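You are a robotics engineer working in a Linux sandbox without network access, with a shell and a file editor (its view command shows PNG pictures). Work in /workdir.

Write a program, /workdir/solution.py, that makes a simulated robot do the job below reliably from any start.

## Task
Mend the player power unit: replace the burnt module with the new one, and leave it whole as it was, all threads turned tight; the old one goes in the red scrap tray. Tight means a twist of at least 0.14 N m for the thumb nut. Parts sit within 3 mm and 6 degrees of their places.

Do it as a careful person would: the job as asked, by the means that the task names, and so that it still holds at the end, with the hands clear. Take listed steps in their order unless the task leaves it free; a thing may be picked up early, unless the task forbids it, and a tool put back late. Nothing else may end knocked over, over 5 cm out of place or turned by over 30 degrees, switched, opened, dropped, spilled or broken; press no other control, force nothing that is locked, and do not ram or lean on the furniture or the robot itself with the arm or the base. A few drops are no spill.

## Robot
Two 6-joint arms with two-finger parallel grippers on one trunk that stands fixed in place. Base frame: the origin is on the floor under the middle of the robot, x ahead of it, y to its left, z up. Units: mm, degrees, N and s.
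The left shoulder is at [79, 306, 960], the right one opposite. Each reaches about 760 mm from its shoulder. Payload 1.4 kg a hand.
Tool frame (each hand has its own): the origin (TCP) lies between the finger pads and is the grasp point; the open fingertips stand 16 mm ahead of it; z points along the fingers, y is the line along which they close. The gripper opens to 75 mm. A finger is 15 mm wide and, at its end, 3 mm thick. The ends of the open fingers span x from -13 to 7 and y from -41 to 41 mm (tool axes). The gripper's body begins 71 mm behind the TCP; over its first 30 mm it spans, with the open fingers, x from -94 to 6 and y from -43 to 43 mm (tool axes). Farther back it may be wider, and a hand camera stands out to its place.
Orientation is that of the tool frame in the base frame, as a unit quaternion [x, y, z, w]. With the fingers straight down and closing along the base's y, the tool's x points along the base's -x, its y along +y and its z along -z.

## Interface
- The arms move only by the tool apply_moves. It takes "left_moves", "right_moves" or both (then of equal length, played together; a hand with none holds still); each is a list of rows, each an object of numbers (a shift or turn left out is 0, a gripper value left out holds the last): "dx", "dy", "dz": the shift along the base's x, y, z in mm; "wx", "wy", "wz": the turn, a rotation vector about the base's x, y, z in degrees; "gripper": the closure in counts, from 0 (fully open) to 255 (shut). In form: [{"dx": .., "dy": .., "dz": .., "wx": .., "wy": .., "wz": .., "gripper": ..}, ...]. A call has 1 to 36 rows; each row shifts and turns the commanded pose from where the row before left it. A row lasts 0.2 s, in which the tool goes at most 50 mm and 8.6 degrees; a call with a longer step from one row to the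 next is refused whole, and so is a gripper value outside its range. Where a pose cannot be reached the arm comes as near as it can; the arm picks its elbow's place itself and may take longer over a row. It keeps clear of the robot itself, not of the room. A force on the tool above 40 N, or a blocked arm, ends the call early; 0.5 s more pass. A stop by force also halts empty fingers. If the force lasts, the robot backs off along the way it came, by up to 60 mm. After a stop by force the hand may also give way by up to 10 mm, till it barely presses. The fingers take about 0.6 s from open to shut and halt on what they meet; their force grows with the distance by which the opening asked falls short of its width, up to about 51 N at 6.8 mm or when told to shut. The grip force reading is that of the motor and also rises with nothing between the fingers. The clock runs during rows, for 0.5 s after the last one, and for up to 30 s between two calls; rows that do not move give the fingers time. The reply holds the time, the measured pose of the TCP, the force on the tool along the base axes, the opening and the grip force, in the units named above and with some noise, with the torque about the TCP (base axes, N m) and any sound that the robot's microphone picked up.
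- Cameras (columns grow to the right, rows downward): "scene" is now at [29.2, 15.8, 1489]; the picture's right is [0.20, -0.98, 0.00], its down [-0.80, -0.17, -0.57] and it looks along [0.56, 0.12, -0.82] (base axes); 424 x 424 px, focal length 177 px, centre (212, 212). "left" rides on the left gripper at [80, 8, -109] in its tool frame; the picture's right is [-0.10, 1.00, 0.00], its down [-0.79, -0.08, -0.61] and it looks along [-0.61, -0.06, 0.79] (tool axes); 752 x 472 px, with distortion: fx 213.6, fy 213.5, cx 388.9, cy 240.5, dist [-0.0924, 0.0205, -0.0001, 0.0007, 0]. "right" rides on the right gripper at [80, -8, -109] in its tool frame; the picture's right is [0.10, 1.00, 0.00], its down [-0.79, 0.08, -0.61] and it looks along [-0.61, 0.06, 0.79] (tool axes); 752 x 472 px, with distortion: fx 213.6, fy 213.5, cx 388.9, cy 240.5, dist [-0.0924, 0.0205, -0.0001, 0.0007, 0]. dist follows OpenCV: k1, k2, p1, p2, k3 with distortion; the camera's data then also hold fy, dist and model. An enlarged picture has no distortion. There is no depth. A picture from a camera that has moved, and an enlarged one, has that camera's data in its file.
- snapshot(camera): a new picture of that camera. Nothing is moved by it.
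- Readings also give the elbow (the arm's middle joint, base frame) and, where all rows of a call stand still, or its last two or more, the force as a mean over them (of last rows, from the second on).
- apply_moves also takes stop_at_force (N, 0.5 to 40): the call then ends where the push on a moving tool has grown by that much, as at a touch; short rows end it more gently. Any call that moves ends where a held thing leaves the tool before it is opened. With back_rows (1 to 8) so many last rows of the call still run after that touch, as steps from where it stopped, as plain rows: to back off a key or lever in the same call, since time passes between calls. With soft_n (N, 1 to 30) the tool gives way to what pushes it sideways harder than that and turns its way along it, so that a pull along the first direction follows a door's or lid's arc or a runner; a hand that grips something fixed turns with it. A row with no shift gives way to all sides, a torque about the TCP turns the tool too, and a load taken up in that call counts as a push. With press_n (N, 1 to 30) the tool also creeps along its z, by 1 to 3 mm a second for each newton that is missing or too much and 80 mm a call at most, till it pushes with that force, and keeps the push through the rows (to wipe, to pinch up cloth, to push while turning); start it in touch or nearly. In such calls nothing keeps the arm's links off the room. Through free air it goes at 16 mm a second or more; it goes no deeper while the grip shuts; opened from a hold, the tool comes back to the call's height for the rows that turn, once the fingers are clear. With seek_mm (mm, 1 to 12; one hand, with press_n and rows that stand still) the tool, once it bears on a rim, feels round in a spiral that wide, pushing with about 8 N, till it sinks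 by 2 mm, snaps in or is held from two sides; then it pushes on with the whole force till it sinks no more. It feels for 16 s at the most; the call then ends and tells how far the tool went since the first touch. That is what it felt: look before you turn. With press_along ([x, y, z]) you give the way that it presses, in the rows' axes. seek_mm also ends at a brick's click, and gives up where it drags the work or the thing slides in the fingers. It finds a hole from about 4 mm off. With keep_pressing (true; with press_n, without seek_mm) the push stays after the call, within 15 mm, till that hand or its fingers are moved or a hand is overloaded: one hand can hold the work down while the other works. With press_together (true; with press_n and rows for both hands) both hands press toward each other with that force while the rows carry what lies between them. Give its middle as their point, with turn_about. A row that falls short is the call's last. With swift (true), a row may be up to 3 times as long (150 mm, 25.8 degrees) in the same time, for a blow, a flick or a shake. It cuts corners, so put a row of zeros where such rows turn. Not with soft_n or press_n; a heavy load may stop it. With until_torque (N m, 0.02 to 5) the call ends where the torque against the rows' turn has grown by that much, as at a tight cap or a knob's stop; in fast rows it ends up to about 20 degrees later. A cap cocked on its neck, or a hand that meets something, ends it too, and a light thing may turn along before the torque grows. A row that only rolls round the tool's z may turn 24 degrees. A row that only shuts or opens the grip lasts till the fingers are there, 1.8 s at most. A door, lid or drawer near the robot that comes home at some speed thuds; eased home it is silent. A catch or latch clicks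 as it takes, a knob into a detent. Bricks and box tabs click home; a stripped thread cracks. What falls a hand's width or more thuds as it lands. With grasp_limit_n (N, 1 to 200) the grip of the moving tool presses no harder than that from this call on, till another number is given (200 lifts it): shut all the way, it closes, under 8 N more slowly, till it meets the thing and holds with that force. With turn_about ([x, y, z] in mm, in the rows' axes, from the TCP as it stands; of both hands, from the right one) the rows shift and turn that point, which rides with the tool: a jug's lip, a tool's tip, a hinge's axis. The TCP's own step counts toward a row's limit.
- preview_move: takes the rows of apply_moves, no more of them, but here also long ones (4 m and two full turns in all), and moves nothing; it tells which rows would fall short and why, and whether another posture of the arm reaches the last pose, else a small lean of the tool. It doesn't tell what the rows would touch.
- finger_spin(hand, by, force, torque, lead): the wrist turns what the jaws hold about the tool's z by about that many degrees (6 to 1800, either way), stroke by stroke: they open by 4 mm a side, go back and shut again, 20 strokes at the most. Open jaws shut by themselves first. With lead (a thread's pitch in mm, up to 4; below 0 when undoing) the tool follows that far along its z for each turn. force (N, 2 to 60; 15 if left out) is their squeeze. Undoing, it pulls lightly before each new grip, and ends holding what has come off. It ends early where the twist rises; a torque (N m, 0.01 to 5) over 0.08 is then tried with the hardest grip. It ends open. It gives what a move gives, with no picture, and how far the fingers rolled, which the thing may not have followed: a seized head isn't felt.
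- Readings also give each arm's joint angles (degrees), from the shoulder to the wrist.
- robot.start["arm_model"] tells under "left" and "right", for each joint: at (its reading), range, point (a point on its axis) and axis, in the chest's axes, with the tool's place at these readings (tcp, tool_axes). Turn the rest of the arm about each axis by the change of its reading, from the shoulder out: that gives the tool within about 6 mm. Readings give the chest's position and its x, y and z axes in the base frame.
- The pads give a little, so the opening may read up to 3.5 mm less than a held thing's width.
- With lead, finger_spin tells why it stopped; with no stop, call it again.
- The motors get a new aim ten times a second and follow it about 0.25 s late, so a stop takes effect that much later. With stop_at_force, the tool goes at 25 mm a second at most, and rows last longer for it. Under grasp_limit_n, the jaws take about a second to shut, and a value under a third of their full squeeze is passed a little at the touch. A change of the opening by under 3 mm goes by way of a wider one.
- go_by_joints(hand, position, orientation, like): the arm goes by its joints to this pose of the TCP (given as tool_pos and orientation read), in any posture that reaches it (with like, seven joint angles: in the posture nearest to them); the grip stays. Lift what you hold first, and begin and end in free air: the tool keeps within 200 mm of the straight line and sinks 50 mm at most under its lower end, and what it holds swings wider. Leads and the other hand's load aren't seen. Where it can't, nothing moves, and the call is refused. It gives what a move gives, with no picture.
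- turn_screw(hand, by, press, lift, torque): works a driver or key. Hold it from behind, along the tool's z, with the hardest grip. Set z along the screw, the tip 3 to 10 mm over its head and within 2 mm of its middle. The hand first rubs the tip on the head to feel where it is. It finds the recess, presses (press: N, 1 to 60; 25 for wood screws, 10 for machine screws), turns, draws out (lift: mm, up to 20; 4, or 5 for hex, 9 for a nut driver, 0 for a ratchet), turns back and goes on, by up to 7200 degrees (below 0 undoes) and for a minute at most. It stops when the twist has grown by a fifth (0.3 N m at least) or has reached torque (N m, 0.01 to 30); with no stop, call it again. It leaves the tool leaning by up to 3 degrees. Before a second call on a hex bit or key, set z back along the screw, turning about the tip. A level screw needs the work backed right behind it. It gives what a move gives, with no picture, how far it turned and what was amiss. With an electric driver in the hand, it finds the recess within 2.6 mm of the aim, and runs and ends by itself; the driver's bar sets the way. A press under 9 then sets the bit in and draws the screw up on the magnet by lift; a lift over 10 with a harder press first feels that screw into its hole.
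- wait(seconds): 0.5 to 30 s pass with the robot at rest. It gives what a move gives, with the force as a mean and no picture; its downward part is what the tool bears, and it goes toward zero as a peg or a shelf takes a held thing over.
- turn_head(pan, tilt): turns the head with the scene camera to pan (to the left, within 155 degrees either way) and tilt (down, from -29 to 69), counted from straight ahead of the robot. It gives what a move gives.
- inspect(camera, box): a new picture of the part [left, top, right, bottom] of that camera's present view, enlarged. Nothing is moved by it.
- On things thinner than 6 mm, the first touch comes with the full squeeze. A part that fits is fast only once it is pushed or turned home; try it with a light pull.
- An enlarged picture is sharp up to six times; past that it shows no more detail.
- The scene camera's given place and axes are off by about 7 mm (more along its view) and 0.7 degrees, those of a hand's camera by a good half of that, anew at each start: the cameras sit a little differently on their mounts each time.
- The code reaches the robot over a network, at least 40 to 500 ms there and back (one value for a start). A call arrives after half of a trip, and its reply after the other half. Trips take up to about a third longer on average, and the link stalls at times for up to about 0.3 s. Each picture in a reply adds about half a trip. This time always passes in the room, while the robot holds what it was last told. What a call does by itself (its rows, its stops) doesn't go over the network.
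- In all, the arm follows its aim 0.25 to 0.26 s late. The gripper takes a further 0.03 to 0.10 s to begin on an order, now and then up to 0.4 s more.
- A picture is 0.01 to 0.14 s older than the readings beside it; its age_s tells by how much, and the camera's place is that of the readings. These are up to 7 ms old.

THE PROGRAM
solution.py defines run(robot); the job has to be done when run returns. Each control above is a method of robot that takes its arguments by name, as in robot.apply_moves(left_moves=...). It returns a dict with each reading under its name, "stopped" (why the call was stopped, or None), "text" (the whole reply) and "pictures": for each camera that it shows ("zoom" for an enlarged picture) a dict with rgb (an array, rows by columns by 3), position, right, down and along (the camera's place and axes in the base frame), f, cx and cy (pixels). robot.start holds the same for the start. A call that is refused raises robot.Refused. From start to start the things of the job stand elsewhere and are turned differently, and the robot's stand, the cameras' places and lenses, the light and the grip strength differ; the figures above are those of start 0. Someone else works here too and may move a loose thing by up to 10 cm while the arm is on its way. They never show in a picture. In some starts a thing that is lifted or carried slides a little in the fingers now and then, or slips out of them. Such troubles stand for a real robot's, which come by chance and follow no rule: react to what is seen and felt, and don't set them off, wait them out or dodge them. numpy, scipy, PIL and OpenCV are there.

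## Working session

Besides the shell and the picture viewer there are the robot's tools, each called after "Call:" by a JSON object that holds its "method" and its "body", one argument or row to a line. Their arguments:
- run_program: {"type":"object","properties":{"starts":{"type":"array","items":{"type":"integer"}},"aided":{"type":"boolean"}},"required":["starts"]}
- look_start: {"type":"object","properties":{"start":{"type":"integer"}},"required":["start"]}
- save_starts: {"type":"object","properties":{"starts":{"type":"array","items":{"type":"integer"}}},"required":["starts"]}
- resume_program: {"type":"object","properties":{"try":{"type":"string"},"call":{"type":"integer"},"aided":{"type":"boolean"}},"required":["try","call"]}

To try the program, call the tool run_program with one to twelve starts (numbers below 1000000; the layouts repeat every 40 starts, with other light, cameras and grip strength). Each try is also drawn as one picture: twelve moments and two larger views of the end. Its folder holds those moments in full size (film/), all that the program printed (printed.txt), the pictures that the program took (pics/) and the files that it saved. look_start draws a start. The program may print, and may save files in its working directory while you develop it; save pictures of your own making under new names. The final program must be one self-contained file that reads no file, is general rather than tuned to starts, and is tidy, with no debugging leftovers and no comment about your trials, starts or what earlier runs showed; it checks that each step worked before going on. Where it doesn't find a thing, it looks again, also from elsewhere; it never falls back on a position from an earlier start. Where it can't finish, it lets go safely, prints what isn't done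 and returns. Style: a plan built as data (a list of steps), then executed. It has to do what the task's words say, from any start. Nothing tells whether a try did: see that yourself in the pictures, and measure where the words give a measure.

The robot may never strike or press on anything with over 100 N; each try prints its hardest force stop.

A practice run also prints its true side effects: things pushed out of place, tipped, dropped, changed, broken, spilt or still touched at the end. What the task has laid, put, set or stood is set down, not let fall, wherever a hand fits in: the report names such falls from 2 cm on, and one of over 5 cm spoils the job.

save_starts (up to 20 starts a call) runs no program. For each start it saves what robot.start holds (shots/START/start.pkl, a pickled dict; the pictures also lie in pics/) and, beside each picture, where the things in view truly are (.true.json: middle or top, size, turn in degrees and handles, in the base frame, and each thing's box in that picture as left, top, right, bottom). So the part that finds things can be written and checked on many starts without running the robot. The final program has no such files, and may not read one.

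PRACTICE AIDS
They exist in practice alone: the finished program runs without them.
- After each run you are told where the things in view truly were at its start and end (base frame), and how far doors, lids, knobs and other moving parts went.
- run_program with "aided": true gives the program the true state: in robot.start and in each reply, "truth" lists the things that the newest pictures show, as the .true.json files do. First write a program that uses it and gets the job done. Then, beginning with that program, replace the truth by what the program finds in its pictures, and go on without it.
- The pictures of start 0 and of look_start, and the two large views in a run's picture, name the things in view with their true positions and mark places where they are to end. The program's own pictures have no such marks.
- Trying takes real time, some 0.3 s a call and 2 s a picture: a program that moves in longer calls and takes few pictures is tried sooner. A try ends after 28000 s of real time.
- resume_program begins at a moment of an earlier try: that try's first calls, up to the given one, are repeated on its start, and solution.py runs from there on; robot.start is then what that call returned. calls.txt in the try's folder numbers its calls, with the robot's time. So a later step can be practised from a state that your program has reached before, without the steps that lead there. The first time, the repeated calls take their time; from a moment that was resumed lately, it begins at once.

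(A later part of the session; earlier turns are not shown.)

```bash
cd /workdir; cat src/35_search.py src/50_arm.py
```

```text
# ---------------------------------------------------------------- finding things on the bench

class BenchMap:
    """A picture laid out on the bench's plane; rows run along x and columns along y."""

    CORNER, EXTENT = np.array([200.0, -560.0]), np.array([600, 1320])

    def __init__(self, view, camera, height, pixel=1.5):
        self.eye, self.height, self.pixel = camera[:3, 3], height, pixel
        self.points = self.point(np.moveaxis(np.indices((self.EXTENT / pixel).astype(int)), 0, -1))
        seen = apply(inv(camera), self.points)
        pixels = view.project(seen)
        self.shown = view.inside(pixels, 1) & (seen[..., 2] > 1)
        self.picture = view.sample(pixels)

    def point(self, cells):
        xy = self.CORNER + self.pixel * np.asarray(cells)
        return np.concatenate([xy, np.full(xy.shape[:-1] + (1,), self.height)], -1)

    def cells(self, points):
        """Where points of the room show on the map."""
        rays = points - self.eye
        return (self.eye[:2] + rays[:, :2] * (self.height - self.eye[2]) / rays[:, 2:] - self.CORNER) / self.pixel

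    def raised(self, point, height):
        """Where the line of sight to a point of the map is that high over the bench."""
        return point + (self.eye - point) * height / (self.eye[2] - self.height)

    def likeness(self, paint):
        """From 0 to 1, how much each cell looks like this paint."""
        red, green, blue = np.moveaxis(np.log(self.picture), -1, 0)
        measures = (red - green, paint.red, 0.04), (blue - green, paint.blue, 0.04), (green, np.log(paint.light), 0.2)
        misses = sum(((value - np.clip(value, *limits)) / width) ** 2 for value, limits, width in measures)
        return cv2.morphologyEx(np.float32(np.exp(-misses) * self.shown), cv2.MORPH_CLOSE, np.ones((3, 3)))

    def stencil(self, shape, T):
        """Weights that count the cells under the shape for it and those round it against it, and their first cell."""
        polygons = [self.cells(apply(T, solid.corners)) for solid in shape.solids]
        cells = np.concatenate(polygons)
        corner = np.floor(cells.min(0)).astype(int) - 4
        inside = np.zeros(np.ceil(cells.max(0)).astype(int) + 5 - corner, np.float32)
        for polygon in polygons:
            cv2.fillConvexPoly(inside, cv2.convexHull(np.int32(16 * (polygon - corner)[:, ::-1])), 1, shift=4)
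        ring = cv2.dilate(inside, np.ones((7, 7))) - cv2.dilate(inside, np.ones((3, 3)))
        return inside / inside.sum() - 0.6 * ring / ring.sum(), corner

    def match(self, likeness, shape, T, reach=0):
        """How well the shape covers a patch of its paint when it is moved by up to reach cells, and that move in mm."""
        weights, corner = self.stencil(shape, T)
        size = np.add(weights.shape, 2 * reach)
        window = cv2.getRectSubPix(likeness, tuple(size[::-1]), tuple((corner - reach + (size - 1) / 2)[::-1]))
        _, best, _, at = cv2.minMaxLoc(cv2.matchTemplate(window, weights, cv2.TM_CCORR))
        return best, self.pixel * (np.array(at[::-1]) - reach)

    def front_edge(self, behind, y0, y1):
        """x of the longest straight step in brightness that runs along the bench ahead of the robot."""
        columns = slice(*((np.array([y0, y1]) - self.CORNER[1]) / self.pixel).astype(int))
        level = np.log(cv2.GaussianBlur(self.picture.mean(2), (0, 0), 1.5))[:, columns]
        steps = np.abs(level[4:] - level[:-4]) * (self.shown[4:] & self.shown[:-4])[:, columns]
        profile = np.percentile(ndimage.maximum_filter1d(steps, 5, axis=0), 30, axis=1)
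        x = self.CORNER[0] + self.pixel * (np.arange(len(profile)) + 2)
        profile[x > behind] = 0
        return x[profile >= 0.6 * profile.max()].max()

    def paper_corner(self, edge, right_of):
        """The near left corner of a big pale thing that stands behind the edge, if there is one."""
        points, level = self.points, self.picture.min(2)
        strip = self.shown & (points[..., 0] > edge) & (points[..., 0] < edge + 200)
        pale = strip & (points[..., 1] < right_of) & (level > 1.5 * np.percentile(level[strip], 25))
        pale &= level > 0.75 * self.picture.max(2)
        labels, _ = ndimage.label(ndimage.binary_opening(pale, np.ones((9, 9))))
        areas = np.bincount(labels.ravel(), minlength=2)[1:] * self.pixel ** 2
        if areas.max() < 6000:
            return None
        x, y, _ = points[labels == areas.argmax() + 1].T
        return np.percentile(x, 0.5), np.percentile(y, 99.5)


def resting_turns(thing):
    """For each face on which it can lie, the turns that a search starts from."""
    yaws = np.linspace(0, 180, int(norm(thing.size[:2]) * np.pi / 9), endpoint=False)
    return [[rot(z=yaw) @ face for yaw in (yaws[:1] if thing.round and abs(face[2, 2]) > 0.5 else yaws)]
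            for face in thing.faces]


def lowest(thing, T):
    return apply(T, thing.corners)[:, 2].min()


def levelled(thing, T, within=12):
    """The pose in which it lies flat on a face, or None if it leans."""
    axis = np.abs(T[2, :3]).argmax()
    turn = np.degrees(np.cross(T[:3, axis] * np.sign(T[2, axis]), UP))
    return turned(T, rot(*turn), apply(T, thing.middle)) if norm(turn) < within else None


def lying_at(thing, x, y, z, R):
    """The pose with this turn whose middle is over x, y and whose lowest corner is at z."""
    middle = R @ thing.middle
    return pose((x - middle[0], y - middle[1], z - lowest(thing, pose(R=R))), R)


def patches(bench_map, likeness, thing, rise):
    """Poses at which the thing would cover a patch of its paint, the best first; the map is gone through tile by tile."""
    reach, found = int(max(thing.size.max() / 2, 24) / bench_map.pixel), []
    mass = cv2.boxFilter(likeness, -1, (int(thing.size.max() / bench_map.pixel),) * 2, normalize=False)
    worth = ndimage.maximum_filter(mass, 2 * reach) * bench_map.pixel ** 2 > 0.3 * np.sort(thing.size)[1:].prod()
    for cell in reach + 2 * reach * np.argwhere(worth[reach::2 * reach, reach::2 * reach]):
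        x, y, _ = bench_map.raised(bench_map.point(cell), rise + thing.middle[2])
        for turns in resting_turns(thing):
            poses = [lying_at(thing, x, y, bench_map.height + rise, R) for R in turns]
            found.append(max(((*bench_map.match(likeness, thing.shape, T, reach), T) for T in poses), key=lambda m: m[0]))
    found.sort(key=lambda entry: -entry[0])
    scale = 1 - (rise + thing.middle[2]) / (bench_map.eye[2] - bench_map.height)
    return [shifted(T, *(scale * move)) for match, move, T in found if match > 0.2]


def recognise(view, camera, thing, guesses, blockers, worth):
    """Fits of the thing at the most promising of these poses, on whichever face and at whatever slant, the best first."""
    back, thin = inv(camera), max(1, len(thing.shape.edges) // 250)
    tumbles = len(thing.faces) > 1
    tilt = 14 if tumbles else 2

    def fit(guess, **options):
        turn = np.kron(np.eye(2), guess[:3, :3].T)
        spread = turn @ np.diag(np.square([8, 8, 10, tilt, tilt, 12])) @ turn.T
        return fit_shape(view, thing.shape, back @ guess, spread, blockers, **options)

    def best(poses, count):
        rough = [(fit(T, reaches=(4, 2), thin=thin), T) for T in poses]
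        rough.sort(key=lambda pair: -pair[0].even * pair[0].count / (pair[0].count + 30))
        return [fit(T, start=first.pose) for first, T in rough[:count]]

    def variants(T):
        if not tumbles:
            return [T @ flat(shift, 0, 0, 180) for shift in {thing.shape.period, -thing.shape.period}]
        core = np.concatenate([solid.corners for solid in thing.shape.solids]).mean(0)
        turns = [rot(z=yaw) @ rot(x=roll) for yaw in (0, 180) for roll in range(0, 360, 45)]
        return [T @ turned(np.eye(4), R, core) for R in turns + [rot(y=25), rot(y=-25), rot(z=90)]]

    def distinct(fits):
        """The best at each place; a face that explains more of the picture goes before a bare outline."""
        kept = []
        for one in sorted(fits, key=lambda one: -worth(one) - 0.2 * np.log(one.count + 1)):
            if all(norm(np.cross(one.pose[:3, 3], other.pose[:3, 3])) > 25 * norm(one.pose[:3, 3]) for other in kept):
                kept.append(one)
        return sorted(kept, key=worth, reverse=True)
    fits = distinct(best(guesses, 14))[:4]
    return distinct(fits + [other for first in fits for other in best(variants(camera @ first.pose), 5)])


# ---------------------------------------------------------------- one arm

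def counts(opening):
    return int(np.clip(round(255 * (1 - opening / 75)), 0, 255))


def row_between(A, B):
    values = np.r_[B[:3, 3] - A[:3, 3], rotvec(B[:3, :3] @ A[:3, :3].T)]
    return dict(zip(("dx", "dy", "dz", "wx", "wy", "wz"), map(float, values)))


class Link:
    """The calls to the robot, with its latest readings and what it has heard."""

    def __init__(self, robot):
        self.robot, self.readings, self.heard = robot, robot.start, ""

    def call(self, name, **arguments):
        try:
            reply = getattr(self.robot, name)(**arguments)
        except self.robot.Refused as refusal:
            raise Setback(f"{name} was refused: {refusal}") from refusal
        if "left_tool_pos" in reply:
            self.readings = reply
        self.heard += "".join(line for line in reply["text"].splitlines() if line.startswith("heard"))
        return reply

    def zoom(self, camera, pixels):
        """An enlarged picture that takes in these pixels of the camera's plain view."""
        size = np.array(self.robot.start["pictures"][camera]["rgb"].shape[1::-1])
        low, high = np.clip(pixels.min(0), 0, size), np.clip(pixels.max(0), 0, size)
        extent = size * np.clip(((high - low) / size).max(), 1 / 6, 1)
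        corner = np.clip((low + high - extent) / 2, 0, size - extent)
        reply = self.call("inspect", camera=camera, box=[int(round(v)) for v in (*corner, *(corner + extent))])
        return View(reply["pictures"]["zoom"], camera)


JOINT_SLACK = np.array([0.12, 0.28, 0.24, 0.22, 0.16, 0.15])    # degrees by which friction holds a joint back
SLACK_RATE = np.array([2, 6, 2, 2, 2, 3])                       # how fast that is taken up as the joint turns


class Arm:
    """Moves are given as true poses; the filter turns them into poses as the motors read them."""

    def __init__(self, link, world, name):
        self.link, self.world, self.name, self.linkage = link, world, name, world.links[name]
        self.slack, self.lead = np.zeros((2, 6))        # how far the aim is ahead: for friction, and to push

    def reading(self, key):
        return np.array(self.link.readings[f"{self.name}_{key}"], float)

    def joints(self):
        return self.linkage.inverse(read_pose(self.link.readings, self.name))

    def tool(self):
        return self.world.tool(self.name, self.joints())

    def eye(self):
        return (self.tool() @ self.world.mounts[self.name])[:3, 3]

    def opening(self):
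        return float(self.reading("opening"))

    def joints_for(self, T):
        return self.linkage.inverse(T) - self.world.state[World.JOINTS[self.name]]

    def margin(self, T):
        return self.linkage.margin(self.joints_for(T))

    def heading(self, point):
        """The direction in which the arm points to reach this point."""
        x, y = np.asarray(point)[:2] - self.linkage.base[:2]
        return np.degrees(np.arctan2(y, x))

    def body(self, T, opening):
        """Balls (x, y, z, radius) that stand for the hand and the forearm at a tool pose."""
        hand = hand_points(round(opening))
        elbow, wrist, knuckle = self.linkage.joints_at(self.linkage.inverse(T))
        links = np.r_[np.linspace(elbow, wrist, 8), [knuckle]]
        return np.r_[np.c_[apply(T, hand[:, :3]), hand[:, 3]], np.c_[links, np.full(len(links), 38)]]

    def follow(self, path, down=None, opening=None, **options):
        """A row for each item of the path: a pose to pass, or an opening that the fingers go to.

        With down the tool is in touch, and the aim ends so far ahead that it pushes down with that force.
        """
        q = self.joints()
        aim, rows, lead = self.linkage.forward(q + self.slack + self.lead), [], self.lead
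        start, slack = q, self.slack / 2
        for count, item in enumerate(path, 1):
            if np.isscalar(item):
                rows.append({"gripper": counts(item)})
                continue
            before, q = q, self.joints_for(item)
            self.slack = slack = np.clip(slack + SLACK_RATE * (q - before), -JOINT_SLACK, JOINT_SLACK)
            self.lead = lead + (self.linkage.give(q, -UP * (down or 0)) - lead) * count / len(path)
            last, aim = aim, self.linkage.forward(q + self.slack + self.lead)
            rows.append(row_between(last, aim))
        if opening is not None:
            rows[0]["gripper"] = counts(opening)
        for first in range(0, len(rows), 36):
            self.call("apply_moves", **{self.name + "_moves": rows[first:first + 36]}, **options)
        if down is not None:
            self.lead = self.lead + q - self.joints()
        elif np.abs(q - start).max() < 3:
            self.slack = np.clip(self.slack + 0.7 * (q - self.joints()), -1.3 * JOINT_SLACK, 1.3 * JOINT_SLACK)

    def call(self, name, **arguments):
        """A call that moves this arm; an early stop is a setback."""
        reply = self.link.call(name, **arguments)
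        if reply["stopped"]:
            self.slack, self.lead = np.zeros((2, 6))
            raise Setback(f"the {self.name} arm {reply['stopped']}")
        return reply

    def grip(self, opening):
        self.follow([opening])
        return self.opening()

    def line(self, T, step=12.0, rows=1, **options):
        start = self.tool()
        length, angle = apart(start, T)
        count = max(rows, int(length / step) + 1, int(angle / 5) + 1)
        self.follow([blend(start, T, (i + 1) / count) for i in range(count)], **options)

    def shift(self, dx=0.0, dy=0.0, dz=0.0, **options):
        self.line(shifted(self.tool(), dx, dy, dz), **options)

    def push(self, down, **options):
        """Push straight down with this force; below zero, pull up."""
        self.line(self.tool(), rows=3, down=down, **options)

    def settle(self, T, tolerance=1.2):
        """Go there, with small moves after it till the readings agree."""
        self.line(T, rows=2)
        for _ in range(3 if tolerance > 1 else 6):
            miss = T[:3, 3] - self.tool()[:3, 3]
            if norm(miss[:2]) < tolerance and abs(miss[2]) < 1.5 * tolerance:
                break
            self.line(blend(self.tool(), T, 0.85))

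    def sink(self, depth):
        """Aim lower by depth; gives how far the tool is then kept above its aim."""
        goal = shifted(self.world.tool(self.name, self.joints() + self.lead), dz=-depth)
        self.line(goal, step=4, down=0)
        return self.tool()[2, 3] - goal[2, 3]

    def sweep(self, A, B, step=50.0, turn=18.0):
        """Poses on a way that keeps within reach: the knuckle goes round the base, the wrist by its joints."""
        ends = []
        for T in (A, B):
            q = self.linkage.inverse(T)
            knuckle = self.linkage.joints_at(q)[2] - self.linkage.base
            ends.append(np.r_[q[0], np.hypot(*knuckle[:2]), knuckle[2], q[1:4].sum(), q[4:]])
        change = np.abs(ends[1] - ends[0])
        length = norm([np.radians(change[0]) * max(ends[0][1], ends[1][1]), change[1], change[2]])
        count = int(np.ceil(max(length / step, (change[0] + change[3:].sum()) / turn, 1)))
        poses = []
        for share in np.r_[(np.arange(count) + 0.5) / count, 1]:
            heading, radius, z, pitch, yaw, roll = ends[0] + share * (ends[1] - ends[0])
            R = rot(z=heading) @ rot(y=pitch) @ rot(x=yaw) @ rot(z=roll)
            poses.append(pose(self.linkage.base + rot(z=heading) @ (radius, 0, z) + R @ self.linkage.hand, R))
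        return poses

    def raised(self, T, level, inward=0.0):
        """The pose at another height, drawn toward the base by inward and as much more as the reach needs."""
        outward = rot(z=self.heading(T[:3, 3]))[:, 0]
        poses = [shifted(T, *(-outward[:2] * back), level - T[2, 3]) for back in np.arange(inward, inward + 200, 8)]
        return next((P for P in poses if self.margin(P) > 1.5), poses[0])

    def look(self, points):
        """An enlarged picture that takes in these points of the room."""
        lens = self.link.robot.start["pictures"][self.name]
        seen = apply(inv(self.tool() @ self.world.mounts[self.name]), points)
        rays = seen[:, :2] / np.maximum(seen[:, 2:], 20)
        square = np.minimum((rays ** 2).sum(1, keepdims=True), 4)
        rays *= 1 + lens["dist"][0] * square + lens["dist"][1] * square ** 2
        view = self.link.zoom(self.name, rays * lens["f"] + (lens["cx"], lens["cy"]))
        self.world.note_posture(view)
        return view
```

```bash
cd /workdir; cat src/60_bench.py
```

```text
# ---------------------------------------------------------------- the things' places, and the looks that keep them true

SEATED = (0.7, 0.7, 0.5, 1, 1, 1.5)     # how far a thing may be from its believed place: mm and degrees
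LYING = (4, 4, 1.5, 2, 2, 6)
ROUGH = (8, 8, 4, 3, 3, 6)              # as another camera saw it, or not flat on the bench
HELD = (2, 0.5, 2, 2, 5, 2)
GOOD_FIT = 0.6
FAINT, LIKELY, SURE = 0.3, 0.58, 0.7    # the worth of a sighting
FARTHEST = 760.0                        # nothing beyond this x can be reached
FREE_DEPTH = 240.0                      # of the strip along the bench's edge on which things may be put
CLUTTER = Solid.prism(rectangle(0, 800, -50, 50), 0, 70)

Sighting = namedtuple("Sighting", "worth pose middle camera")


def around(T, points, margin):
    """The points at a pose, each with a cube round it."""
    return (apply(T, points)[:, None] + margin * np.array(list(product((-1, 1), repeat=3)))).reshape(-1, 3)


class Workbench:
    """A thing is on the "unit", on the "bench" or in a hand ("left", "right"); its place is in that frame."""

    def __init__(self, link):
        self.link, self.world = link, World(link.readings)
        self.arms = {name: Arm(link, self.world, name) for name in ("left", "right")}
        self.things = make_things()
        self.top = Solid.prism(rectangle(100, 1400, -1000, 1200), -200, -1)
        self.edge, self.leaflet, self.unit_found = 200.0, None, False

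    def frame(self, thing):
        """The pose of what the thing is on, as a function of the filter's state."""
        if thing.on in self.arms:
            hand, joints = thing.on, self.arms[thing.on].joints()
            return lambda state=None: self.world.tool(hand, joints, state)
        return self.world.unit if thing.on == "unit" else self.world.bench

    def pose(self, thing):
        return self.frame(thing)() @ thing.place

    def put(self, thing, on, T=None):
        """Note what the thing is on now."""
        T = self.pose(thing) if T is None else T
        thing.on = on
        thing.place = inv(self.frame(thing)()) @ T

    def forget(self, thing):
        if thing.on:
            thing.last_known, thing.on = apply(self.pose(thing), thing.middle), None

    def off_seat(self, thing):
        """How far the thing is from its seat, along the unit's axes."""
        return (inv(self.world.unit()) @ self.pose(thing))[:3, 3] - thing.seat.place[:3, 3]

    def on_seat(self, thing, height):
        """Whether it is taken to lie level on its mate, less than this far up."""
        *aside, up = self.off_seat(thing)
        return norm(aside) < 3 and -3 < up < height and tilt_of(self.pose(thing)) < 4

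    def held_by(self, arm):
        return next((thing for thing in self.things.values() if thing.on == arm.name), None)

    def unit_parts(self):
        return [thing for thing in self.things.values() if thing.on == "unit"]

    def solids(self, *without):
        """All that stands on the bench or is held, as solids with their poses."""
        solids = [(solid, self.pose(thing)) for thing in self.things.values() for solid in thing.solids
                  if thing.on and thing not in without and (self.unit_found or thing.on != "unit")]
        if self.leaflet is not None:
            solids.append((leaflet_solid(), self.world.bench() @ self.leaflet))
        return solids

    def clutter(self):
        """Blocks for the back of the bench, which is taken to be full but for the room round the things of the job."""
        corners = [apply(self.pose(thing), thing.corners) for thing in self.things.values() if thing.on in ("bench", "unit")]
        corners = np.concatenate(corners)
        return [(CLUTTER, self.world.bench() @ flat(
            np.max(corners[np.abs(corners[:, 1] - y) < 85, 0] + 45, initial=self.edge + FREE_DEPTH), y, 0))
            for y in range(-400, 900, 100)]

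    def blockers(self, *without):
        return self.solids(*without) + [(solid, arm.tool()) for arm in self.arms.values()
                                        for solid in finger_solids(round(arm.opening()))]

    def see_fingers(self, arm):
        """Learn how the hand's camera sits on the gripper."""
        view = arm.look(around(arm.tool(), [(4, -30, 0), (4, 30, 0)], 20))

        def tool(state):
            return self.world.tool(arm.name, self.world.joints_in(view), state)
        fit = self.world.search(view, fingers_shape(arm.opening()), tool, np.eye(4), np.zeros(6))
        if fit.score < GOOD_FIT:
            raise Setback(f"the {arm.name} fingers are not made out")
        self.world.learn(view, fit, tool, np.eye(4), np.zeros(6))

    def see_unit(self, arm):
        """Place the unit and the hand against each other, by the cover or else by the open case."""
        world, cover, case = self.world, self.things["cover"], self.things["case"]
        outer, slack = (cover, (0.5, 0.5, 0.2, 0.2, 0.2, 0.4)) if cover.on == "unit" else (case, np.zeros(6))
        shape, local = outer.shape, outer.seat.place
        for doubt in ((0.5, 0.5, 0.3), (6, 6, 4), (30, 30, 12)):
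            world.loosen(World.UNIT, doubt)
            view = arm.look(around(world.unit() @ local, shape.edges[::9, 0], 2 * doubt[0]))
            fit = world.search(view, shape, world.unit, local, slack, self.blockers(outer, case))
            if merit(fit) > GOOD_FIT:
                world.learn(view, fit, world.unit, local, slack)
                return
        self.unit_found = False
        raise Setback("the power unit does not show where it stood")

    def see(self, arm, thing, slack=None, least=GOOD_FIT):
        """Whether the thing shows near its believed place, which is then put right."""
        if slack is None:
            plain = lowest(thing, thing.place) < 3 and levelled(thing, thing.place) is not None
            slack = {"unit": SEATED, "bench": LYING if plain and thing.seen_by == arm.name else ROUGH}.get(thing.on, HELD)
        view, frame = arm.look(around(self.pose(thing), thing.corners, 6 + 2 * slack[0])), self.frame(thing)
        places = [thing.place]
        if thing.round and thing.on != "unit":      # its outline is the same either way up
            places.append(thing.place @ turned(np.eye(4), rot(x=180), NUT_DISC))
        fit, place = max(((self.world.search(view, thing.shape, frame, place, slack, self.blockers(thing)), place)
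                          for place in places), key=lambda pair: merit(pair[0]))
        if merit(fit) < least:
            return False
        thing.place, thing.seen_by = self.world.learn(view, fit, frame, place, slack), arm.name
        return True

    def supported(self, eye, thing, T):
        """The poses along the line of sight at which the thing lies on the bench, or on what stands in that line."""
        ray, points = apply(T, thing.middle) - eye, apply(T, thing.shape.edges[::7, 0])
        on_bench = (self.world.bench()[2, 3] - lowest(thing, T)) / ray[2]
        hits = [solid.crossing(apply(inv(P), eye), apply(inv(P), points), 0) - 1 for solid, P in self.solids(thing)]
        shares = np.percentile(np.min(hits + [np.full(len(points), on_bench)], 0), (2, 30, 100), method="nearest")
        return [shifted(T, *(ray * share)) for share in np.unique(np.r_[shares, on_bench].round(2))]

    def rested(self, eye, thing, T, within=12):
        """The nearest pose, as seen from there, in which the thing lies flat on something; T itself if it leans."""
        lying = levelled(thing, T, within)
        return T if lying is None else min(self.supported(eye, thing, lying), key=lambda rest: abs(rest[2, 3] - T[2, 3]))

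    def pick_out(self, view, thing, rise=None):
        """The places in this view at which the thing may lie, the likeliest first; rise is its height, where known."""
        camera, height = self.world.camera(view), self.world.bench()[2, 3]
        bench_map, eye = BenchMap(view, camera, height, max(1.5, thing.size.max() / 50)), camera[:3, 3]
        likeness = bench_map.likeness(thing.paint)
        blockers = [(solid, inv(camera) @ T) for solid, T in self.blockers(thing)]
        twins = [apply(self.pose(other), other.middle) - eye for other in self.things.values()
                 if other is not thing and other.on and (other.size == thing.size).all()]

        def rests(T):
            return self.supported(eye, thing, T) if rise is None else [T]

        def possible(T):
            middle = apply(T, thing.middle)
            return self.edge - 10 < middle[0] < FARTHEST and all(
                norm(np.cross(twin, middle - eye)) > 12 * norm(middle - eye) for twin in twins)

        def worth(fit):
            """How well its edges and its paint show, less what speaks against the pose."""
            T = camera @ fit.pose
            count = len(thing.shape.visible(fit.pose))
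            whole = min(1, fit.count / np.clip(0.85 * count, 55, 0.4 * count + 50))
            unpainted = max(0, 0.55 * fit.count / max(count, 1) - bench_map.match(likeness, thing.shape, T)[0])
            afloat = min(abs(rest[2, 3] - T[2, 3]) for rest in rests(T))
            return (possible(T) * (fit.score + fit.even) / 2 * whole - 0.8 * unpainted - 0.004 * afloat
                    - 0.05 * (levelled(thing, T) is None))
        guesses = [rest for T in patches(bench_map, likeness, thing, rise or 0)[:30] if possible(T) for rest in rests(T)]
        fits = recognise(view, camera, thing, guesses[:45], blockers, worth)
        found = [(worth(fit), self.rested(eye, thing, camera @ fit.pose)) for fit in fits]
        return [Sighting(value, T, apply(T, thing.middle), view.camera) for value, T in found if value > FAINT]

    def promise(self, thing, sighting):
        """A sighting's worth, less what its place speaks against it: in the clutter at the back, or far from the last."""
        away = 0 if thing.last_known is None else norm(sighting.middle - thing.last_known)
        return sighting.worth - 0.002 * max(0, sighting.middle[0] - self.edge - 270) - 0.0002 * away

    def believe(self, thing, sighting):
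        self.put(thing, "bench", sighting.pose)
        thing.seen_by = sighting.camera

    def scene_views(self):
        """Pictures of the head camera: closer ones of the bench's left and right, then one of all of it."""
        plain = View(self.link.call("snapshot", camera="scene")["pictures"]["scene"], "scene")
        to_camera = inv(plain.given) @ self.world.bench()
        return [self.link.zoom("scene", plain.project(apply(to_camera, np.c_[rectangle(280, 720, *span), np.zeros(4)])))
                for span in ((-20, 520), (-380, 160), (-480, 720))]

    def find_unit(self, views):
        """Place the unit by the head camera's pictures: by the cover, or roughly by the open case."""
        world, closed = self.world, self.things["cover"].on == "unit"
        outer = self.things["cover" if closed else "case"]
        for view in views:
            for sighting in self.pick_out(view, outer, outer.seat.place[2, 3]):
                if sighting.worth > (SURE if closed else FAINT):
                    world.state[World.UNIT] = *sighting.pose[:2, 3], yaw_of(sighting.pose) % 180 - 180
                    world.loosen(World.UNIT, (10, 10, 4))
                    if closed:
                        fit = world.search(view, outer.shape, world.unit, outer.seat.place, SEATED)
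                        world.learn(view, fit, world.unit, outer.seat.place, SEATED)
                    self.unit_found = True
                    return
        raise Setback("the power unit is not in sight")

    def find_fixtures(self, view):
        """The bench's edge and the leaflet."""
        x, y, z = self.world.unit()[:3, 3]
        bench_map = BenchMap(view, self.world.camera(view), z)
        self.edge = bench_map.front_edge(x - 40, y - 100, y + 250)
        corner = bench_map.paper_corner(self.edge, y - 120)
        self.leaflet = None if corner is None else flat(*corner, 0)

    def note(self, thing, views):
        """Take a loose thing to lie where one of these pictures clearly shows it."""
        for view in views:
            best = max(self.pick_out(view, thing), key=lambda sighting: self.promise(thing, sighting), default=None)
            if best and self.promise(thing, best) > LIKELY:
                self.believe(thing, best)
                return
```

```bash
cd /workdir; cat src/70_planner.py
```

```text
# ---------------------------------------------------------------- choosing ways, grips and places

class Obstacles:
    """Convex solids with their poses, and balls (x, y, z, radius)."""

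    def __init__(self, solids, balls=((0, 0, -1e3, 0),)):
        most = max(len(solid.planes) for solid, _ in solids)
        self.planes = np.stack([np.resize(solid.planes @ inv(T), (most, 4)) for solid, T in solids])
        self.balls = np.array(balls, float)

    def clearance(self, body):
        to_solids = (self.planes[..., :3] @ body[:, :3].T + self.planes[..., 3:]).max(1).min(0)
        to_balls = (distance.cdist(self.balls[:, :3], body[:, :3]) - self.balls[:, 3:]).min(0)
        return (np.minimum(to_solids, to_balls) - body[:, 3]).min()


def outline_at(thing, T):
    return np.c_[apply(T, thing.outline), np.zeros(len(thing.outline))]


def lean_of(T):
    """How far the fingers lean ahead, about the line along which they close."""
    return np.degrees(np.arctan2(-T[2, 0], -T[2, 2]))


def hand_yaw(T):
    return np.degrees(np.arctan2(-T[0, 1], T[1, 1]))


def holding_pose(arm, unit):
    """Closed fingertips on the transformer, the hand low and on its side, out of the other's way."""
    point = apply(unit, TRANSFORMER)
    return downward(*point, arm.heading(point), 62) @ flat(0, 0, -16, -90)


def stances(thing, T):
    """The poses that are the same as T to a round thing and have its x axis level."""
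    if not thing.round:
        return [T]
    turns = range(0, 180, 30) if abs(T[2, 2]) > 0.95 else [np.degrees(np.arctan2(-T[2, 0], T[2, 1]))]
    return [T @ flat(0, 0, 0, turn) for turn in turns]


def pinch_point(thing, T):
    """Where to take a thing that lies in any way: near the top of its middle part, but a nut by its widest."""
    if thing.round:
        point = apply(T, NUT_DISC)
        return point + UP * max(0, NUT_DISC[2] + lowest(thing, T) - point[2])
    above = apply(T, thing.middle) + 100 * UP
    share = min(solid.crossing(apply(inv(T), above), thing.middle[None], 0)[0] for solid in thing.shape.solids)
    return above - UP * (100 * share + thing.grip.depth)


def setting_cost(grip):
    """How awkward it is to set a thing down from this grip, and how far from upright it then lies."""
    costs = [np.inf]
    for face in FACES:
        tool = pose(R=face) @ grip
        strain = max(lean_of(tool) - 40, -25 - lean_of(tool), 0)
        if strain <= 25 and abs(tool[2, 1]) < 0.5:
            costs.append(3 * strain + 1.45 * tilt_of(face))
    return min(costs)


def square_grips(thing, T):
    """Grips square to the thing's sides: their cost, the thing's stance, the tool's pose and the axis that they span."""
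    point = pinch_point(thing, T)
    for stance, axis, side in product(stances(thing, T), (1, 0), (1, -1)):
        across = side * stance[:3, axis]
        if abs(across[2]) < 0.6 and thing.size[axis] < 66:
            back = np.cross(UP, across) / norm(np.cross(UP, across))
            for lean in range(-30, 46, 5):
                tool = pose(point, np.c_[back, across, np.cross(back, across)] @ rot(y=-lean)) @ PINCH
                cost = abs(lean - 12) + 4 * (axis == 0) + setting_cost(inv(stance) @ tool)
                if cost < np.inf:
                    yield cost, stance, tool, axis


def both_ways(*values):
    return [0] + [value * side for value in values for side in (1, -1)]


DETOURS = ((0, 0), (50, 0), (0, 60), (50, 60), (0, 120), (100, 120))    # toward the base, and to the left
Grasp = namedtuple("Grasp", "arm grip width held")      # grip: tool in the thing's frame; held: thing in the tool's


class Planner:
    ROOM = 22.0                         # kept round the hand on its way
    SPARE = 14.0                        # by which the fingers open wider than a thing
    HOVER = 32.0

    def __init__(self, bench):
        self.bench, self.world = bench, bench.world

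    def obstacles(self, arm, *without):
        other = next(other for other in self.bench.arms.values() if other is not arm)
        solids = self.bench.solids(self.bench.held_by(arm), *without) + [(self.bench.top, self.world.bench())]
        return Obstacles(solids + self.bench.clutter(), other.body(other.tool(), other.opening()))

    def route(self, arm, goal, opening):
        """Poses on the lowest way to the goal that leaves room, or else on the one that leaves most."""
        start, held, obstacles = arm.tool(), self.bench.held_by(arm), self.obstacles(arm)

        def room(T):
            body = arm.body(T, opening)
            return obstacles.clearance(np.r_[body, outline_at(held, T @ held.place)] if held else body)
        ends = [(T[:3, 3], room(T)) for T in (start, goal)]

        def lack(A, B):
            """By how much the room on a leg falls short; near the ends less is asked."""
            poses = arm.sweep(A, B, step=14, turn=9)
            if min(map(arm.margin, poses)) < min(0, arm.margin(start)) - 2:
                return np.inf
            rooms = np.array([room(T) for T in poses])
            wanted = [min(self.ROOM, *(gap + 0.2 * norm(T[:3, 3] - at) - 3 for at, gap in ends)) for T in poses]
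            return max(0, max(wanted - rooms)) if rooms.min() > min(0, ends[0][1], ends[1][1]) - 3 else np.inf

        def gates(T, rise):
            level = min(max(start[2, 3], goal[2, 3]), T[2, 3] + 100) + rise
            poses = [arm.raised(shifted(T, dy=aside), level, inward) for inward, aside in DETOURS]
            return sorted(((lack(T, gate), gate) for gate in poses), key=lambda option: option[0])[:4]

        def ways():
            for rise in (0, 20, 45, 80, 130):
                for (first, A), (last, B) in product(gates(start, rise), gates(goal, rise)):
                    if max(first, last) < best[0]:
                        yield max(first, lack(A, B), last), [start, A, B, goal]
        best = np.inf, None
        for way in ways():
            best = min(best, way, key=lambda option: option[0])
            if best[0] < 1:
                break
        if best[1] is None:
            raise Setback(f"no clear way for the {arm.name} arm")
        legs = [(A, B) for A, B in zip(best[1], best[1][1:]) if max(apart(A, B)) > 0.5]
        return [T for A, B in legs for T in arm.sweep(A, B) + [B]][:-1] or [goal]

    def fits(self, arm, T, opening, obstacles, room=1.5):
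        """Whether the hand can stand at this pose and come to it from above; unless it is tight, with a view of its tips."""
        sight = np.linspace(self.world.mounts[arm.name][:3, 3], inv(PINCH)[:3, 3], 10)[:-1 if room > 0 else 1]
        return arm.margin(T) > 3 and all(
            obstacles.clearance(np.r_[arm.body(shifted(T, dz=dz), opening), np.c_[apply(T, sight), np.zeros(len(sight))]]) > room
            for dz in (0, 12, self.HOVER))

    def viewpoint(self, arm, point, radius, side=0):
        """A pose from which the hand's camera, turned about by side, sees most of the disc round a point, or None."""
        obstacles, heading, held = self.obstacles(arm), arm.heading(point), self.bench.held_by(arm)
        disc = point + np.r_[np.c_[circle(0, 0, radius, 10), np.zeros(10)], [(0, 0, 0)] * 3]
        standing = [(solid, inv(T)) for solid, T in self.bench.solids(held)]
        riding = [(solid, np.eye(4)) for solid in finger_solids(round(arm.opening()) if held else 50)]
        riding += [(solid, held.place) for solid in held.solids] if held else []

        def hidden(T):
            camera = T @ self.world.mounts[arm.name]
            seen = apply(inv(camera), disc)
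            shown = (np.abs(seen[:, :2]) < seen[:, 2:] * (1.3, 0.9)).all(1)
            for solid, back in standing + [(solid, inv(T @ place)) for solid, place in riding]:
                shown &= solid.crossing(apply(back, camera[:3, 3]), apply(back, disc), 0) > 1
            return 1 - shown.mean()
        options = [(back + 2 * lean + abs(turn - side) + height, back, lean, turn, height) for back, lean, turn, height
                   in product(range(0, 200, 25), range(0, 41, 10), both_ways(30, 60), (90, 130, 180))]
        best = 620, None
        for cost, back, lean, turn, height in sorted(options):
            T = downward(*(point + rot(z=heading) @ (-back, 0, height)), heading + turn, lean)
            if cost < best[0] and self.fits(arm, T, 50, obstacles, 1.5 * self.ROOM):
                best = min(best, (cost + 600 * hidden(T), T), key=lambda option: option[0])
        return best[1]

    def usual_grasp(self, arm, thing, T, obstacles, room=1.5):
        """The grip with which the thing is fitted, if the hand can take it so at this pose."""
        if tilt_of(T) > 10:
            return None
        as_before, *others = (thing.grip_pose(turn) for turn in thing.turns)
        others.sort(key=lambda grip: abs(wrap(hand_yaw(T @ grip) - arm.heading(T[:3, 3]))))
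        for grip in (as_before, *others):
            if self.fits(arm, T @ grip, thing.grip.width + self.SPARE, obstacles, room):
                return Grasp(arm, grip, thing.grip.width, inv(grip))
        return None

    def grasps(self, thing):
        """Grips from which the thing can be set down upright, or else nearer to that, the plainest first."""
        T, options = self.bench.pose(thing), []
        point = pinch_point(thing, T)
        for plain, stance, true, axis in square_grips(thing, T):
            ahead = np.cross(true[:3, 1], UP)
            for skew, tilt, lift in product(both_ways(10, 20, 28), both_ways(6, 12), (0, 2, 4)):
                cost = plain + (1.2 * abs(skew) + 1.6 * abs(tilt)) * (thing.size[axis] / thing.size[1]) ** 2 + 6 * lift
                options.append((cost, stance, true, rot(z=skew) @ rot(*(tilt * ahead)), lift, thing.size[axis]))
        obstacles = {arm: self.obstacles(arm, thing) for arm in self.bench.arms.values()}
        options.sort(key=lambda option: option[0])
        for room, (_, stance, true, R, lift, width) in product((1.5, -1), options):
            tool = shifted(turned(true, R, point), dz=lift)
            for arm in obstacles:
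                if self.fits(arm, tool, min(width + self.SPARE, 75), obstacles[arm], room):
                    yield Grasp(arm, inv(T) @ tool, width, inv(shifted(true, dz=lift)) @ stance)

    def free_cells(self, near):
        """Points of the strip along the bench's edge, the nearest first."""
        right = -150 if self.bench.leaflet is None else self.bench.leaflet[1, 3] + 60
        cells = np.mgrid[self.bench.edge + 30:self.bench.edge + FREE_DEPTH:18, right:640:18].reshape(2, -1).T
        return cells[np.argsort(np.linalg.norm(cells - near, axis=1))]

    def spots(self, arm, thing, rest, cells, level=0.0, room=16.0, most_turn=100):
        """Ways to set the held thing down, as its pose at rest and the tool's; from a small slant it rights itself."""
        held, width = thing.place, thing.width
        obstacles, others = self.obstacles(arm, thing), Obstacles(self.bench.solids(thing))
        z, edge = self.world.bench()[2, 3] + level, self.bench.edge
        plain = pose(R=rest) @ inv(held)
        tips = [tip for tip in both_ways(10, 20) if -33 < lean_of(plain) + tip < 50 and abs(plain[2, 1]) < 0.35]
        cells = [(x, y) for x, y in cells if others.clearance(np.array([(x, y, z + 8, 0)])) > 6]
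        for tip, (x, y) in product(tips, cells):
            for turn in both_ways(*range(20, most_turn + 1, 20)):
                R = rot(z=arm.heading((x, y)) + turn - hand_yaw(plain))
                tool = lying_at(thing, x, y, z, R @ rot(*(-tip * plain[:3, 1])) @ rest) @ inv(held)
                if arm.margin(tool) < 4:
                    continue
                T = lying_at(thing, x, y, z, R @ rest)
                outline = outline_at(thing, shifted(T, dz=level and room))
                inside = level or edge + 18 < outline[:, 0].min() and outline[:, 0].max() < edge + FREE_DEPTH + 10
                if inside and others.clearance(outline) >= room - 0.1 and self.fits(arm, tool, width + self.SPARE, obstacles):
                    yield T, tool

    def parking(self, arm, thing, taker, near):
        """The tool's pose that stands the thing where the taker's usual grip can get it, or None."""
        obstacles = Obstacles(self.bench.solids(thing) + [(self.bench.top, self.world.bench())])
        cells = [cell for cell in self.free_cells(near) if norm(cell - taker.linkage.base[:2]) < 540]
        return next((tool for room in (24, 12) for T, tool in self.spots(arm, thing, np.eye(3), cells, room=room)
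                     if all(self.usual_grasp(taker, thing, T @ flat(dx, 0, 0, yaw), obstacles, 2.5)
                            for dx, yaw in ((0, 0), (5, 8), (-5, -8)))), None)

    def halfway(self, arm, thing, taker):
        """The tool's pose that lays the thing near the taker: upright, or else so that the next grip can right it."""
        cells = self.free_cells(taker.linkage.base[:2] + (380, 0))
        obstacles = Obstacles(self.bench.solids(thing) + self.bench.clutter() + [(self.bench.top, self.world.bench())])

        def can_be_righted(T):
            grips = [(tool, thing.size[axis]) for cost, _, tool, axis in square_grips(thing, T) if cost < 1.45 * tilt_of(T)]
            return any(self.fits(one, tool, width + self.SPARE, obstacles, 5) and one.margin(tool) > 8
                       for tool, width in grips for one in self.bench.arms.values())
        for choosy, rest, (room, turn) in product((True, False), FACES, ((35, 0), (35, 100), (16, 100))):
            for T, tool in islice(self.spots(arm, thing, rest, cells, room=room, most_turn=turn), 150):
                if tilt_of(T) < 10 or not choosy or can_be_righted(T):
                    return tool
        return None

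    def tray_spot(self, arm, thing):
        """The tool's pose that lays the held thing on the tray's floor, or None."""
        tray = self.bench.pose(self.bench.things["tray"])
        cells = apply(tray, sorted(product(both_ways(8, 16), both_ways(8, 16), [0]), key=norm))[:, :2]
        return next((tool for rest in FACES for _, tool in self.spots(arm, thing, rest, cells, TRAY_FLOOR, 6)), None)

    def slide(self, goal):
        """Poses through which the closed unit can be slid to the goal without touching anything, or None."""
        start, cover, arm = self.world.unit(), self.bench.things["cover"], self.bench.arms["left"]
        parts = self.bench.unit_parts()
        others, obstacles = Obstacles(self.bench.solids(*parts)), self.obstacles(arm, *parts)

        def room(T):
            return others.clearance(outline_at(cover, T))
        wanted = min(14, room(start) - 2, max(room(goal) - 2, 0))
        for via in (blend(start, goal, 0.5), pose(goal[:3, 3], start[:3, :3]), pose(start[:3, 3], goal[:3, :3]),
                    shifted(start, dy=50), shifted(goal, dy=50), shifted(blend(start, goal, 0.5), dy=90)):
            way = [blend(A, B, share) for A, B in ((start, via), (via, goal)) for share in np.linspace(0, 1, 9)]
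            if all(room(T) > wanted and apply(T, cover.corners)[:, 0].min() > self.bench.edge - 25
                   and self.fits(arm, T @ cover.seat.place @ self.knob_grip(start, goal), 44, obstacles) for T in way):
                return [via, goal]
        return None

    def way_home(self, home):
        """A way for the unit to where it stood, or as near to it as there is room."""
        offsets = sorted(product(both_ways(12, 24), repeat=2), key=norm)
        way = next(filter(None, (self.slide(shifted(home, *offset)) for offset in offsets)), None)
        if way is None:
            raise Setback("there is no clear way back for the power unit")
        return way

    def knob_grip(self, *units):
        """The grip on the cover's knob with the least lean that reaches the unit at all these poses."""
        cover, arm = self.bench.things["cover"], self.bench.arms["left"]
        grips = [cover.grip_pose(lean=lean) for lean in (15, 20, 25, 30, 35)]
        return next((grip for grip in grips if all(arm.margin(T @ cover.seat.place @ grip) > 6 for T in units)), grips[-1])

    def working_place(self):
        """A way for the unit to a place where the left hand stands upright over both nuts and the right can hold it."""
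        unit, (left, right), things = self.world.unit(), self.bench.arms.values(), self.bench.things
        others = Obstacles(self.bench.solids(*self.bench.unit_parts()))
        x = np.clip(min(unit[0, 3], 440), self.bench.edge + 65, None)
        options = sorted(product(both_ways(15, 30), both_ways(15, 30, 45, 60, 80, 100), both_ways(10, 20)),
                         key=lambda change: norm(change * np.array([1.5, 1, 2])))
        for room, (dx, dy, turn) in product((30, 14, 4), options):
            T = flat(x + dx, 225 + dy, unit[2, 3], turn - 95)
            nuts = [apply(T, (stud, 0, 70)) for stud in STUDS]
            if (self.bench.edge + 55 < T[0, 3] < self.bench.edge + FREE_DEPTH - 50
                    and all(left.margin(downward(*nut, left.heading(nut) + yaw)) > 3 for nut in nuts for yaw in (-100, 0, 100))
                    and right.margin(holding_pose(right, T)) > 3 and others.clearance(outline_at(things["cover"], T)) > room
                    and others.clearance(right.body(holding_pose(right, T), 0)) > 6):
                way = self.slide(T)
                if way:
                    return way
        raise Setback("there is no room to work on the power unit")
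```

```bash
cd /workdir; cat src/80_hands.py
```

```text
# ---------------------------------------------------------------- handling things

REST = {"left": downward(240, 430, 985, 35, 10), "right": downward(200, -350, 985, -12, 10)}
SQUEEZE = 7.0                           # the fingers are told to shut this much tighter than a thing is wide
GIVE = 4.5                              # on a thing, they do not read more than this under its width
ASIDE = {"cover": (20, 330), "clamp": (90, 160), "heat sink": (90, 210)}    # where parts wait, from the unit


class Hands:
    """Looking for things, taking them and setting them down."""

    def __init__(self, robot):
        self.link = Link(robot)
        self.bench = Workbench(self.link)
        self.planner, self.world, self.things = Planner(self.bench), self.bench.world, self.bench.things
        self.left, self.right = self.bench.arms.values()
        self.holding = False            # the right hand holds the unit down
        self.misses = []                # the tool's poses in grips that failed

    def travel(self, arm, goal, opening=None):
        if arm is self.right and self.holding:
            self.holding = False
            arm.push(0)
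            arm.shift(dz=50)
        way = self.planner.route(arm, goal, arm.opening() if opening is None else opening)
        arm.follow(way, opening=opening, swift=True)

    def stand_back(self, arm):
        if apart(arm.tool(), REST[arm.name])[0] > 30:
            self.travel(arm, REST[arm.name])

    def overview(self):
        """The head camera's pictures, with both arms out of its way."""
        for arm in (self.right, self.left):
            self.stand_back(arm)
        return self.bench.scene_views()

    def other(self, arm):
        return self.right if arm is self.left else self.left

    def go_over(self, point, radius, arm=None, side=0):
        """Bring this hand's camera, or else the nearer one that can see it, over a point; gives that arm or None."""
        arms = sorted(self.bench.arms.values(), key=lambda one: (one is not arm, norm(point - one.linkage.base)))
        for viewer in arms:
            self.stand_back(self.other(viewer))
            goal = self.planner.viewpoint(viewer, point, radius, side)
            if goal is not None:
                if np.greater(apart(viewer.tool(), goal), (45, 20)).any():
                    self.travel(viewer, goal, None if self.bench.held_by(viewer) else 50)
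                return viewer
        return None

    def scan(self, thing, arm):
        """Pictures that may show the thing: where it last was, all of the bench, then the bench bit by bit."""
        def from_above(x, y, radius):
            point = apply(self.world.bench(), (x, y, 20))
            viewer = self.go_over(point, radius, arm, thing.sides[0])
            return [viewer.look(apply(pose(point), np.c_[circle(0, 0, 150), np.zeros(20)]))] if viewer else []
        last = self.world.unit()[:3, 3] if thing.last_known is None else thing.last_known
        if thing.last_known is not None:
            yield from from_above(*last[:2], 50)
        yield from self.overview()[:2]
        arm = None
        for x, y in sorted(product(self.bench.edge + np.array([90, 210]), range(-200, 700, 150)),
                           key=lambda cell: norm(cell - last[:2])):
            yield from from_above(x, y, 70)

    def confirm(self, thing, hint, arm):
        """Whether a close look bears a sighting out; the thing is then taken to lie there."""
        bench, top = self.bench, np.r_[hint.middle[:2], apply(hint.pose, thing.corners)[:, 2].max()]
        viewer = self.go_over(top, thing.size.max() / 2, arm, thing.sides[0])
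        for sighting in bench.pick_out(viewer.look(around(hint.pose, thing.corners, 30)), thing) if viewer else ():
            if sighting.worth > SURE:
                bench.believe(thing, sighting)
                if bench.see(viewer, thing):
                    return True
                thing.on = None
        return False

    def search(self, thing, arm=None):
        """Find a loose thing from close by. Faint sightings are followed up last; a failed search changes its side."""
        bench, hints = self.bench, []
        bench.forget(thing)

        def follow_up(least, most):
            for _ in range(most):
                best = max(hints, key=lambda hint: bench.promise(thing, hint), default=None)
                if best is None or bench.promise(thing, best) < least:
                    break
                if self.confirm(thing, best, arm):
                    return True
                hints[:] = [hint for hint in hints if norm(hint.middle - best.middle) > 25]
            return False

        def found_in(view):
            hints.extend(bench.pick_out(view, thing))
            return follow_up(LIKELY, 2)
        if not (any(map(found_in, self.scan(thing, arm))) or follow_up(0, 5)):
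            thing.sides.rotate()
            raise Setback(f"the {thing.name} is not to be found")
        if thing.seat and bench.on_seat(thing, thing.seat.entry):
            bench.put(thing, "unit")
            raise Setback(f"the {thing.name} lies on its seat")

    def lose(self, thing, why):
        self.bench.forget(thing)
        raise Setback(f"the {thing.name} {why}")

    def close_in(self, arm, thing, grip, width):
        """Bring the open fingers round a thing, looking on the way down."""
        bench = self.bench

        def aim(height):
            return shifted(bench.pose(thing) @ grip, dz=height)
        planned = aim(0)
        self.travel(arm, aim(Planner.HOVER), min(width + Planner.SPARE, 75))
        for height in (12, 0):
            if thing.on == "unit":
                bench.see_unit(arm)
                if height > 10 and thing.name in INNER_PARTS and not bench.see(arm, thing, least=0.4):
                    self.lose(thing, "does not show on its seat")
            elif not bench.see(arm, thing) and height > 10:
                self.lose(thing, "does not show where it lay")
            if np.greater(apart(planned, aim(0)), (18, 14)).any():
                raise Setback(f"the {thing.name} is not where it was taken to be")
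            arm.settle(aim(height), 2 if height > 10 else 1.2)

    def shut_on(self, arm, thing, width):
        if not width - GIVE < arm.grip(width - SQUEEZE) < width + 2.5:
            raise Setback(f"the fingers closed to {arm.opening():.1f} mm on the {thing.name}, which is {width:.0f} wide")

    def in_hand(self, arm, thing):
        """Whether the thing shows in the fingers; a setback if they have closed on nothing."""
        if arm.opening() < thing.width - GIVE:
            self.lose(thing, "has slipped out of the fingers")
        return self.bench.see(arm, thing) or self.bench.see(arm, thing, np.multiply(HELD, 3))

    def pick(self, thing, grasp):
        arm, grip, width, held = grasp
        self.close_in(arm, thing, grip, width)
        self.shut_on(arm, thing, width)
        start = arm.tool()
        held = pose((inv(start) @ self.bench.pose(thing) @ grip)[:3, 3] * (1, 0, 1)) @ held
        arm.shift(dz=16 + 3 * thing.weight)
        if arm.tool()[2, 3] < start[2, 3] + 4:
            arm.shift(dz=-14)
            self.lose(thing, "does not come up")
        thing.on, thing.place, thing.width = arm.name, held, width
        self.in_hand(arm, thing)

    def set_down(self, arm, thing, tool):
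        """Lower the held thing till it is borne, if a spot was found for it, and let go."""
        if tool is None:
            raise Setback(f"there is no free spot for the {thing.name}")
        self.travel(arm, shifted(tool, dz=18))
        before = thing.place
        if self.in_hand(arm, thing):
            if np.greater(apart(before, thing.place), (6, 10)).any():
                raise Setback(f"the {thing.name} has moved in the fingers")
            arm.line(shifted(tool @ before @ inv(thing.place), dz=5))
        if not any(arm.sink(7) > 3 for _ in range(6)):
            raise Setback(f"nothing bears the {thing.name}")
        arm.push(0.5)
        self.let_go(arm, thing, "bench")
        self.bench.put(thing, "bench", self.bench.rested(arm.eye(), thing, self.bench.pose(thing), 28))

    def let_go(self, arm, thing, on):
        self.bench.put(thing, on)
        arm.grip(min(thing.width + Planner.SPARE, 75))
        arm.shift(dz=Planner.HOVER + 4)

    def lay_down(self, arm, thing, tool):
        """Set the held thing down and look how it lies."""
        self.set_down(arm, thing, tool)
        if not self.bench.see(arm, thing):
            self.search(thing, arm)

    def hand_over(self, arm, thing, taker):
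        """Lay the held thing where the taker gets a better grip on it."""
        offset = ASIDE.get(thing.name, (25, 150)) if arm is taker is self.left else (0, -170)
        tool = self.planner.parking(arm, thing, taker, self.world.unit()[:2, 3] + offset)
        self.lay_down(arm, thing, self.planner.halfway(arm, thing, taker) if tool is None else tool)

    def pick_up(self, thing, taker):
        """Take a thing from the bench: by the taker's usual grip if it can, else by any that brings it nearer to that."""
        if thing.on is None or thing.seen_by not in self.bench.arms:
            self.search(thing)
        T = self.bench.pose(thing)

        def makeshifts():
            self.stand_back(taker)
            yield from self.planner.grasps(thing)

        def promising(grasp):
            return grasp and sum(np.less(apart(T @ grasp.grip, miss), (15, 20)).all() for miss in self.misses) < 2
        self.stand_back(self.other(taker))
        usual = self.planner.usual_grasp(taker, thing, T, self.planner.obstacles(taker, thing))
        grasp = next(filter(promising, chain([usual], makeshifts())), None)
        if grasp is None:
            self.misses.clear()
            thing.sides.rotate()
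            self.lose(thing, "lies where neither hand can get at it")
        try:
            self.pick(thing, grasp)
        except Setback:
            self.misses.append(T @ grasp.grip)
            if thing.on == "bench":
                self.bench.forget(thing)
            raise

    def fetch(self, thing, taker):
        """Get a thing into the taker's usual grip, by way of the bench as often as it takes."""
        for _ in range(8):
            arm = self.bench.arms.get(thing.on)
            if arm is None:
                self.pick_up(thing, taker)
            elif arm is taker and self.in_hand(arm, thing) and any(
                    np.less(apart(thing.grip_pose(turn) @ thing.place, np.eye(4)), (7, 17)).all() for turn in thing.turns):
                return
            else:
                self.hand_over(arm, thing, taker)
        raise Setback(f"the {thing.name} does not come into a good grip")

    def hold_unit(self):
        """The right hand's closed fingertips hold the open unit down by its transformer."""
        arm = self.right
        if self.holding:
            return

        def aim(height):
            return shifted(holding_pose(arm, self.world.unit()), dz=height)
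        self.travel(arm, arm.raised(aim(0), aim(95)[2, 3], 40), 40)
        self.bench.see_fingers(arm)
        self.bench.see_unit(arm)
        self.travel(arm, aim(40), 1)
        self.bench.see_unit(arm)
        arm.settle(aim(8), 2)
        self.holding = True
        arm.sink(14)
        for force in (2, 5):
            arm.push(force)
            if np.greater(np.abs((inv(self.world.unit()) @ (arm.tool() - aim(2.5)))[:3, 3]), (10, 13, 4)).any():
                raise Setback("the right hand does not bear on the transformer")

    def withdraw(self, arm):
        """Ease off, let go of all that is not carried, and come up into free air."""
        thing = self.bench.held_by(arm)
        if thing and arm.opening() < thing.width - GIVE:
            self.bench.forget(thing)
        if arm.lead.any():
            arm.push(0)
        if arm is self.right:
            self.holding = False
        if arm.reading("gripper_force") > 5 and arm.opening() > 3 and not self.bench.held_by(arm):
            arm.grip(min(arm.opening() + Planner.SPARE, 75))
        T = arm.tool()
        if T[2, 3] < self.world.bench()[2, 3] + 100:
            arm.line(arm.raised(T, T[2, 3] + 35))
```

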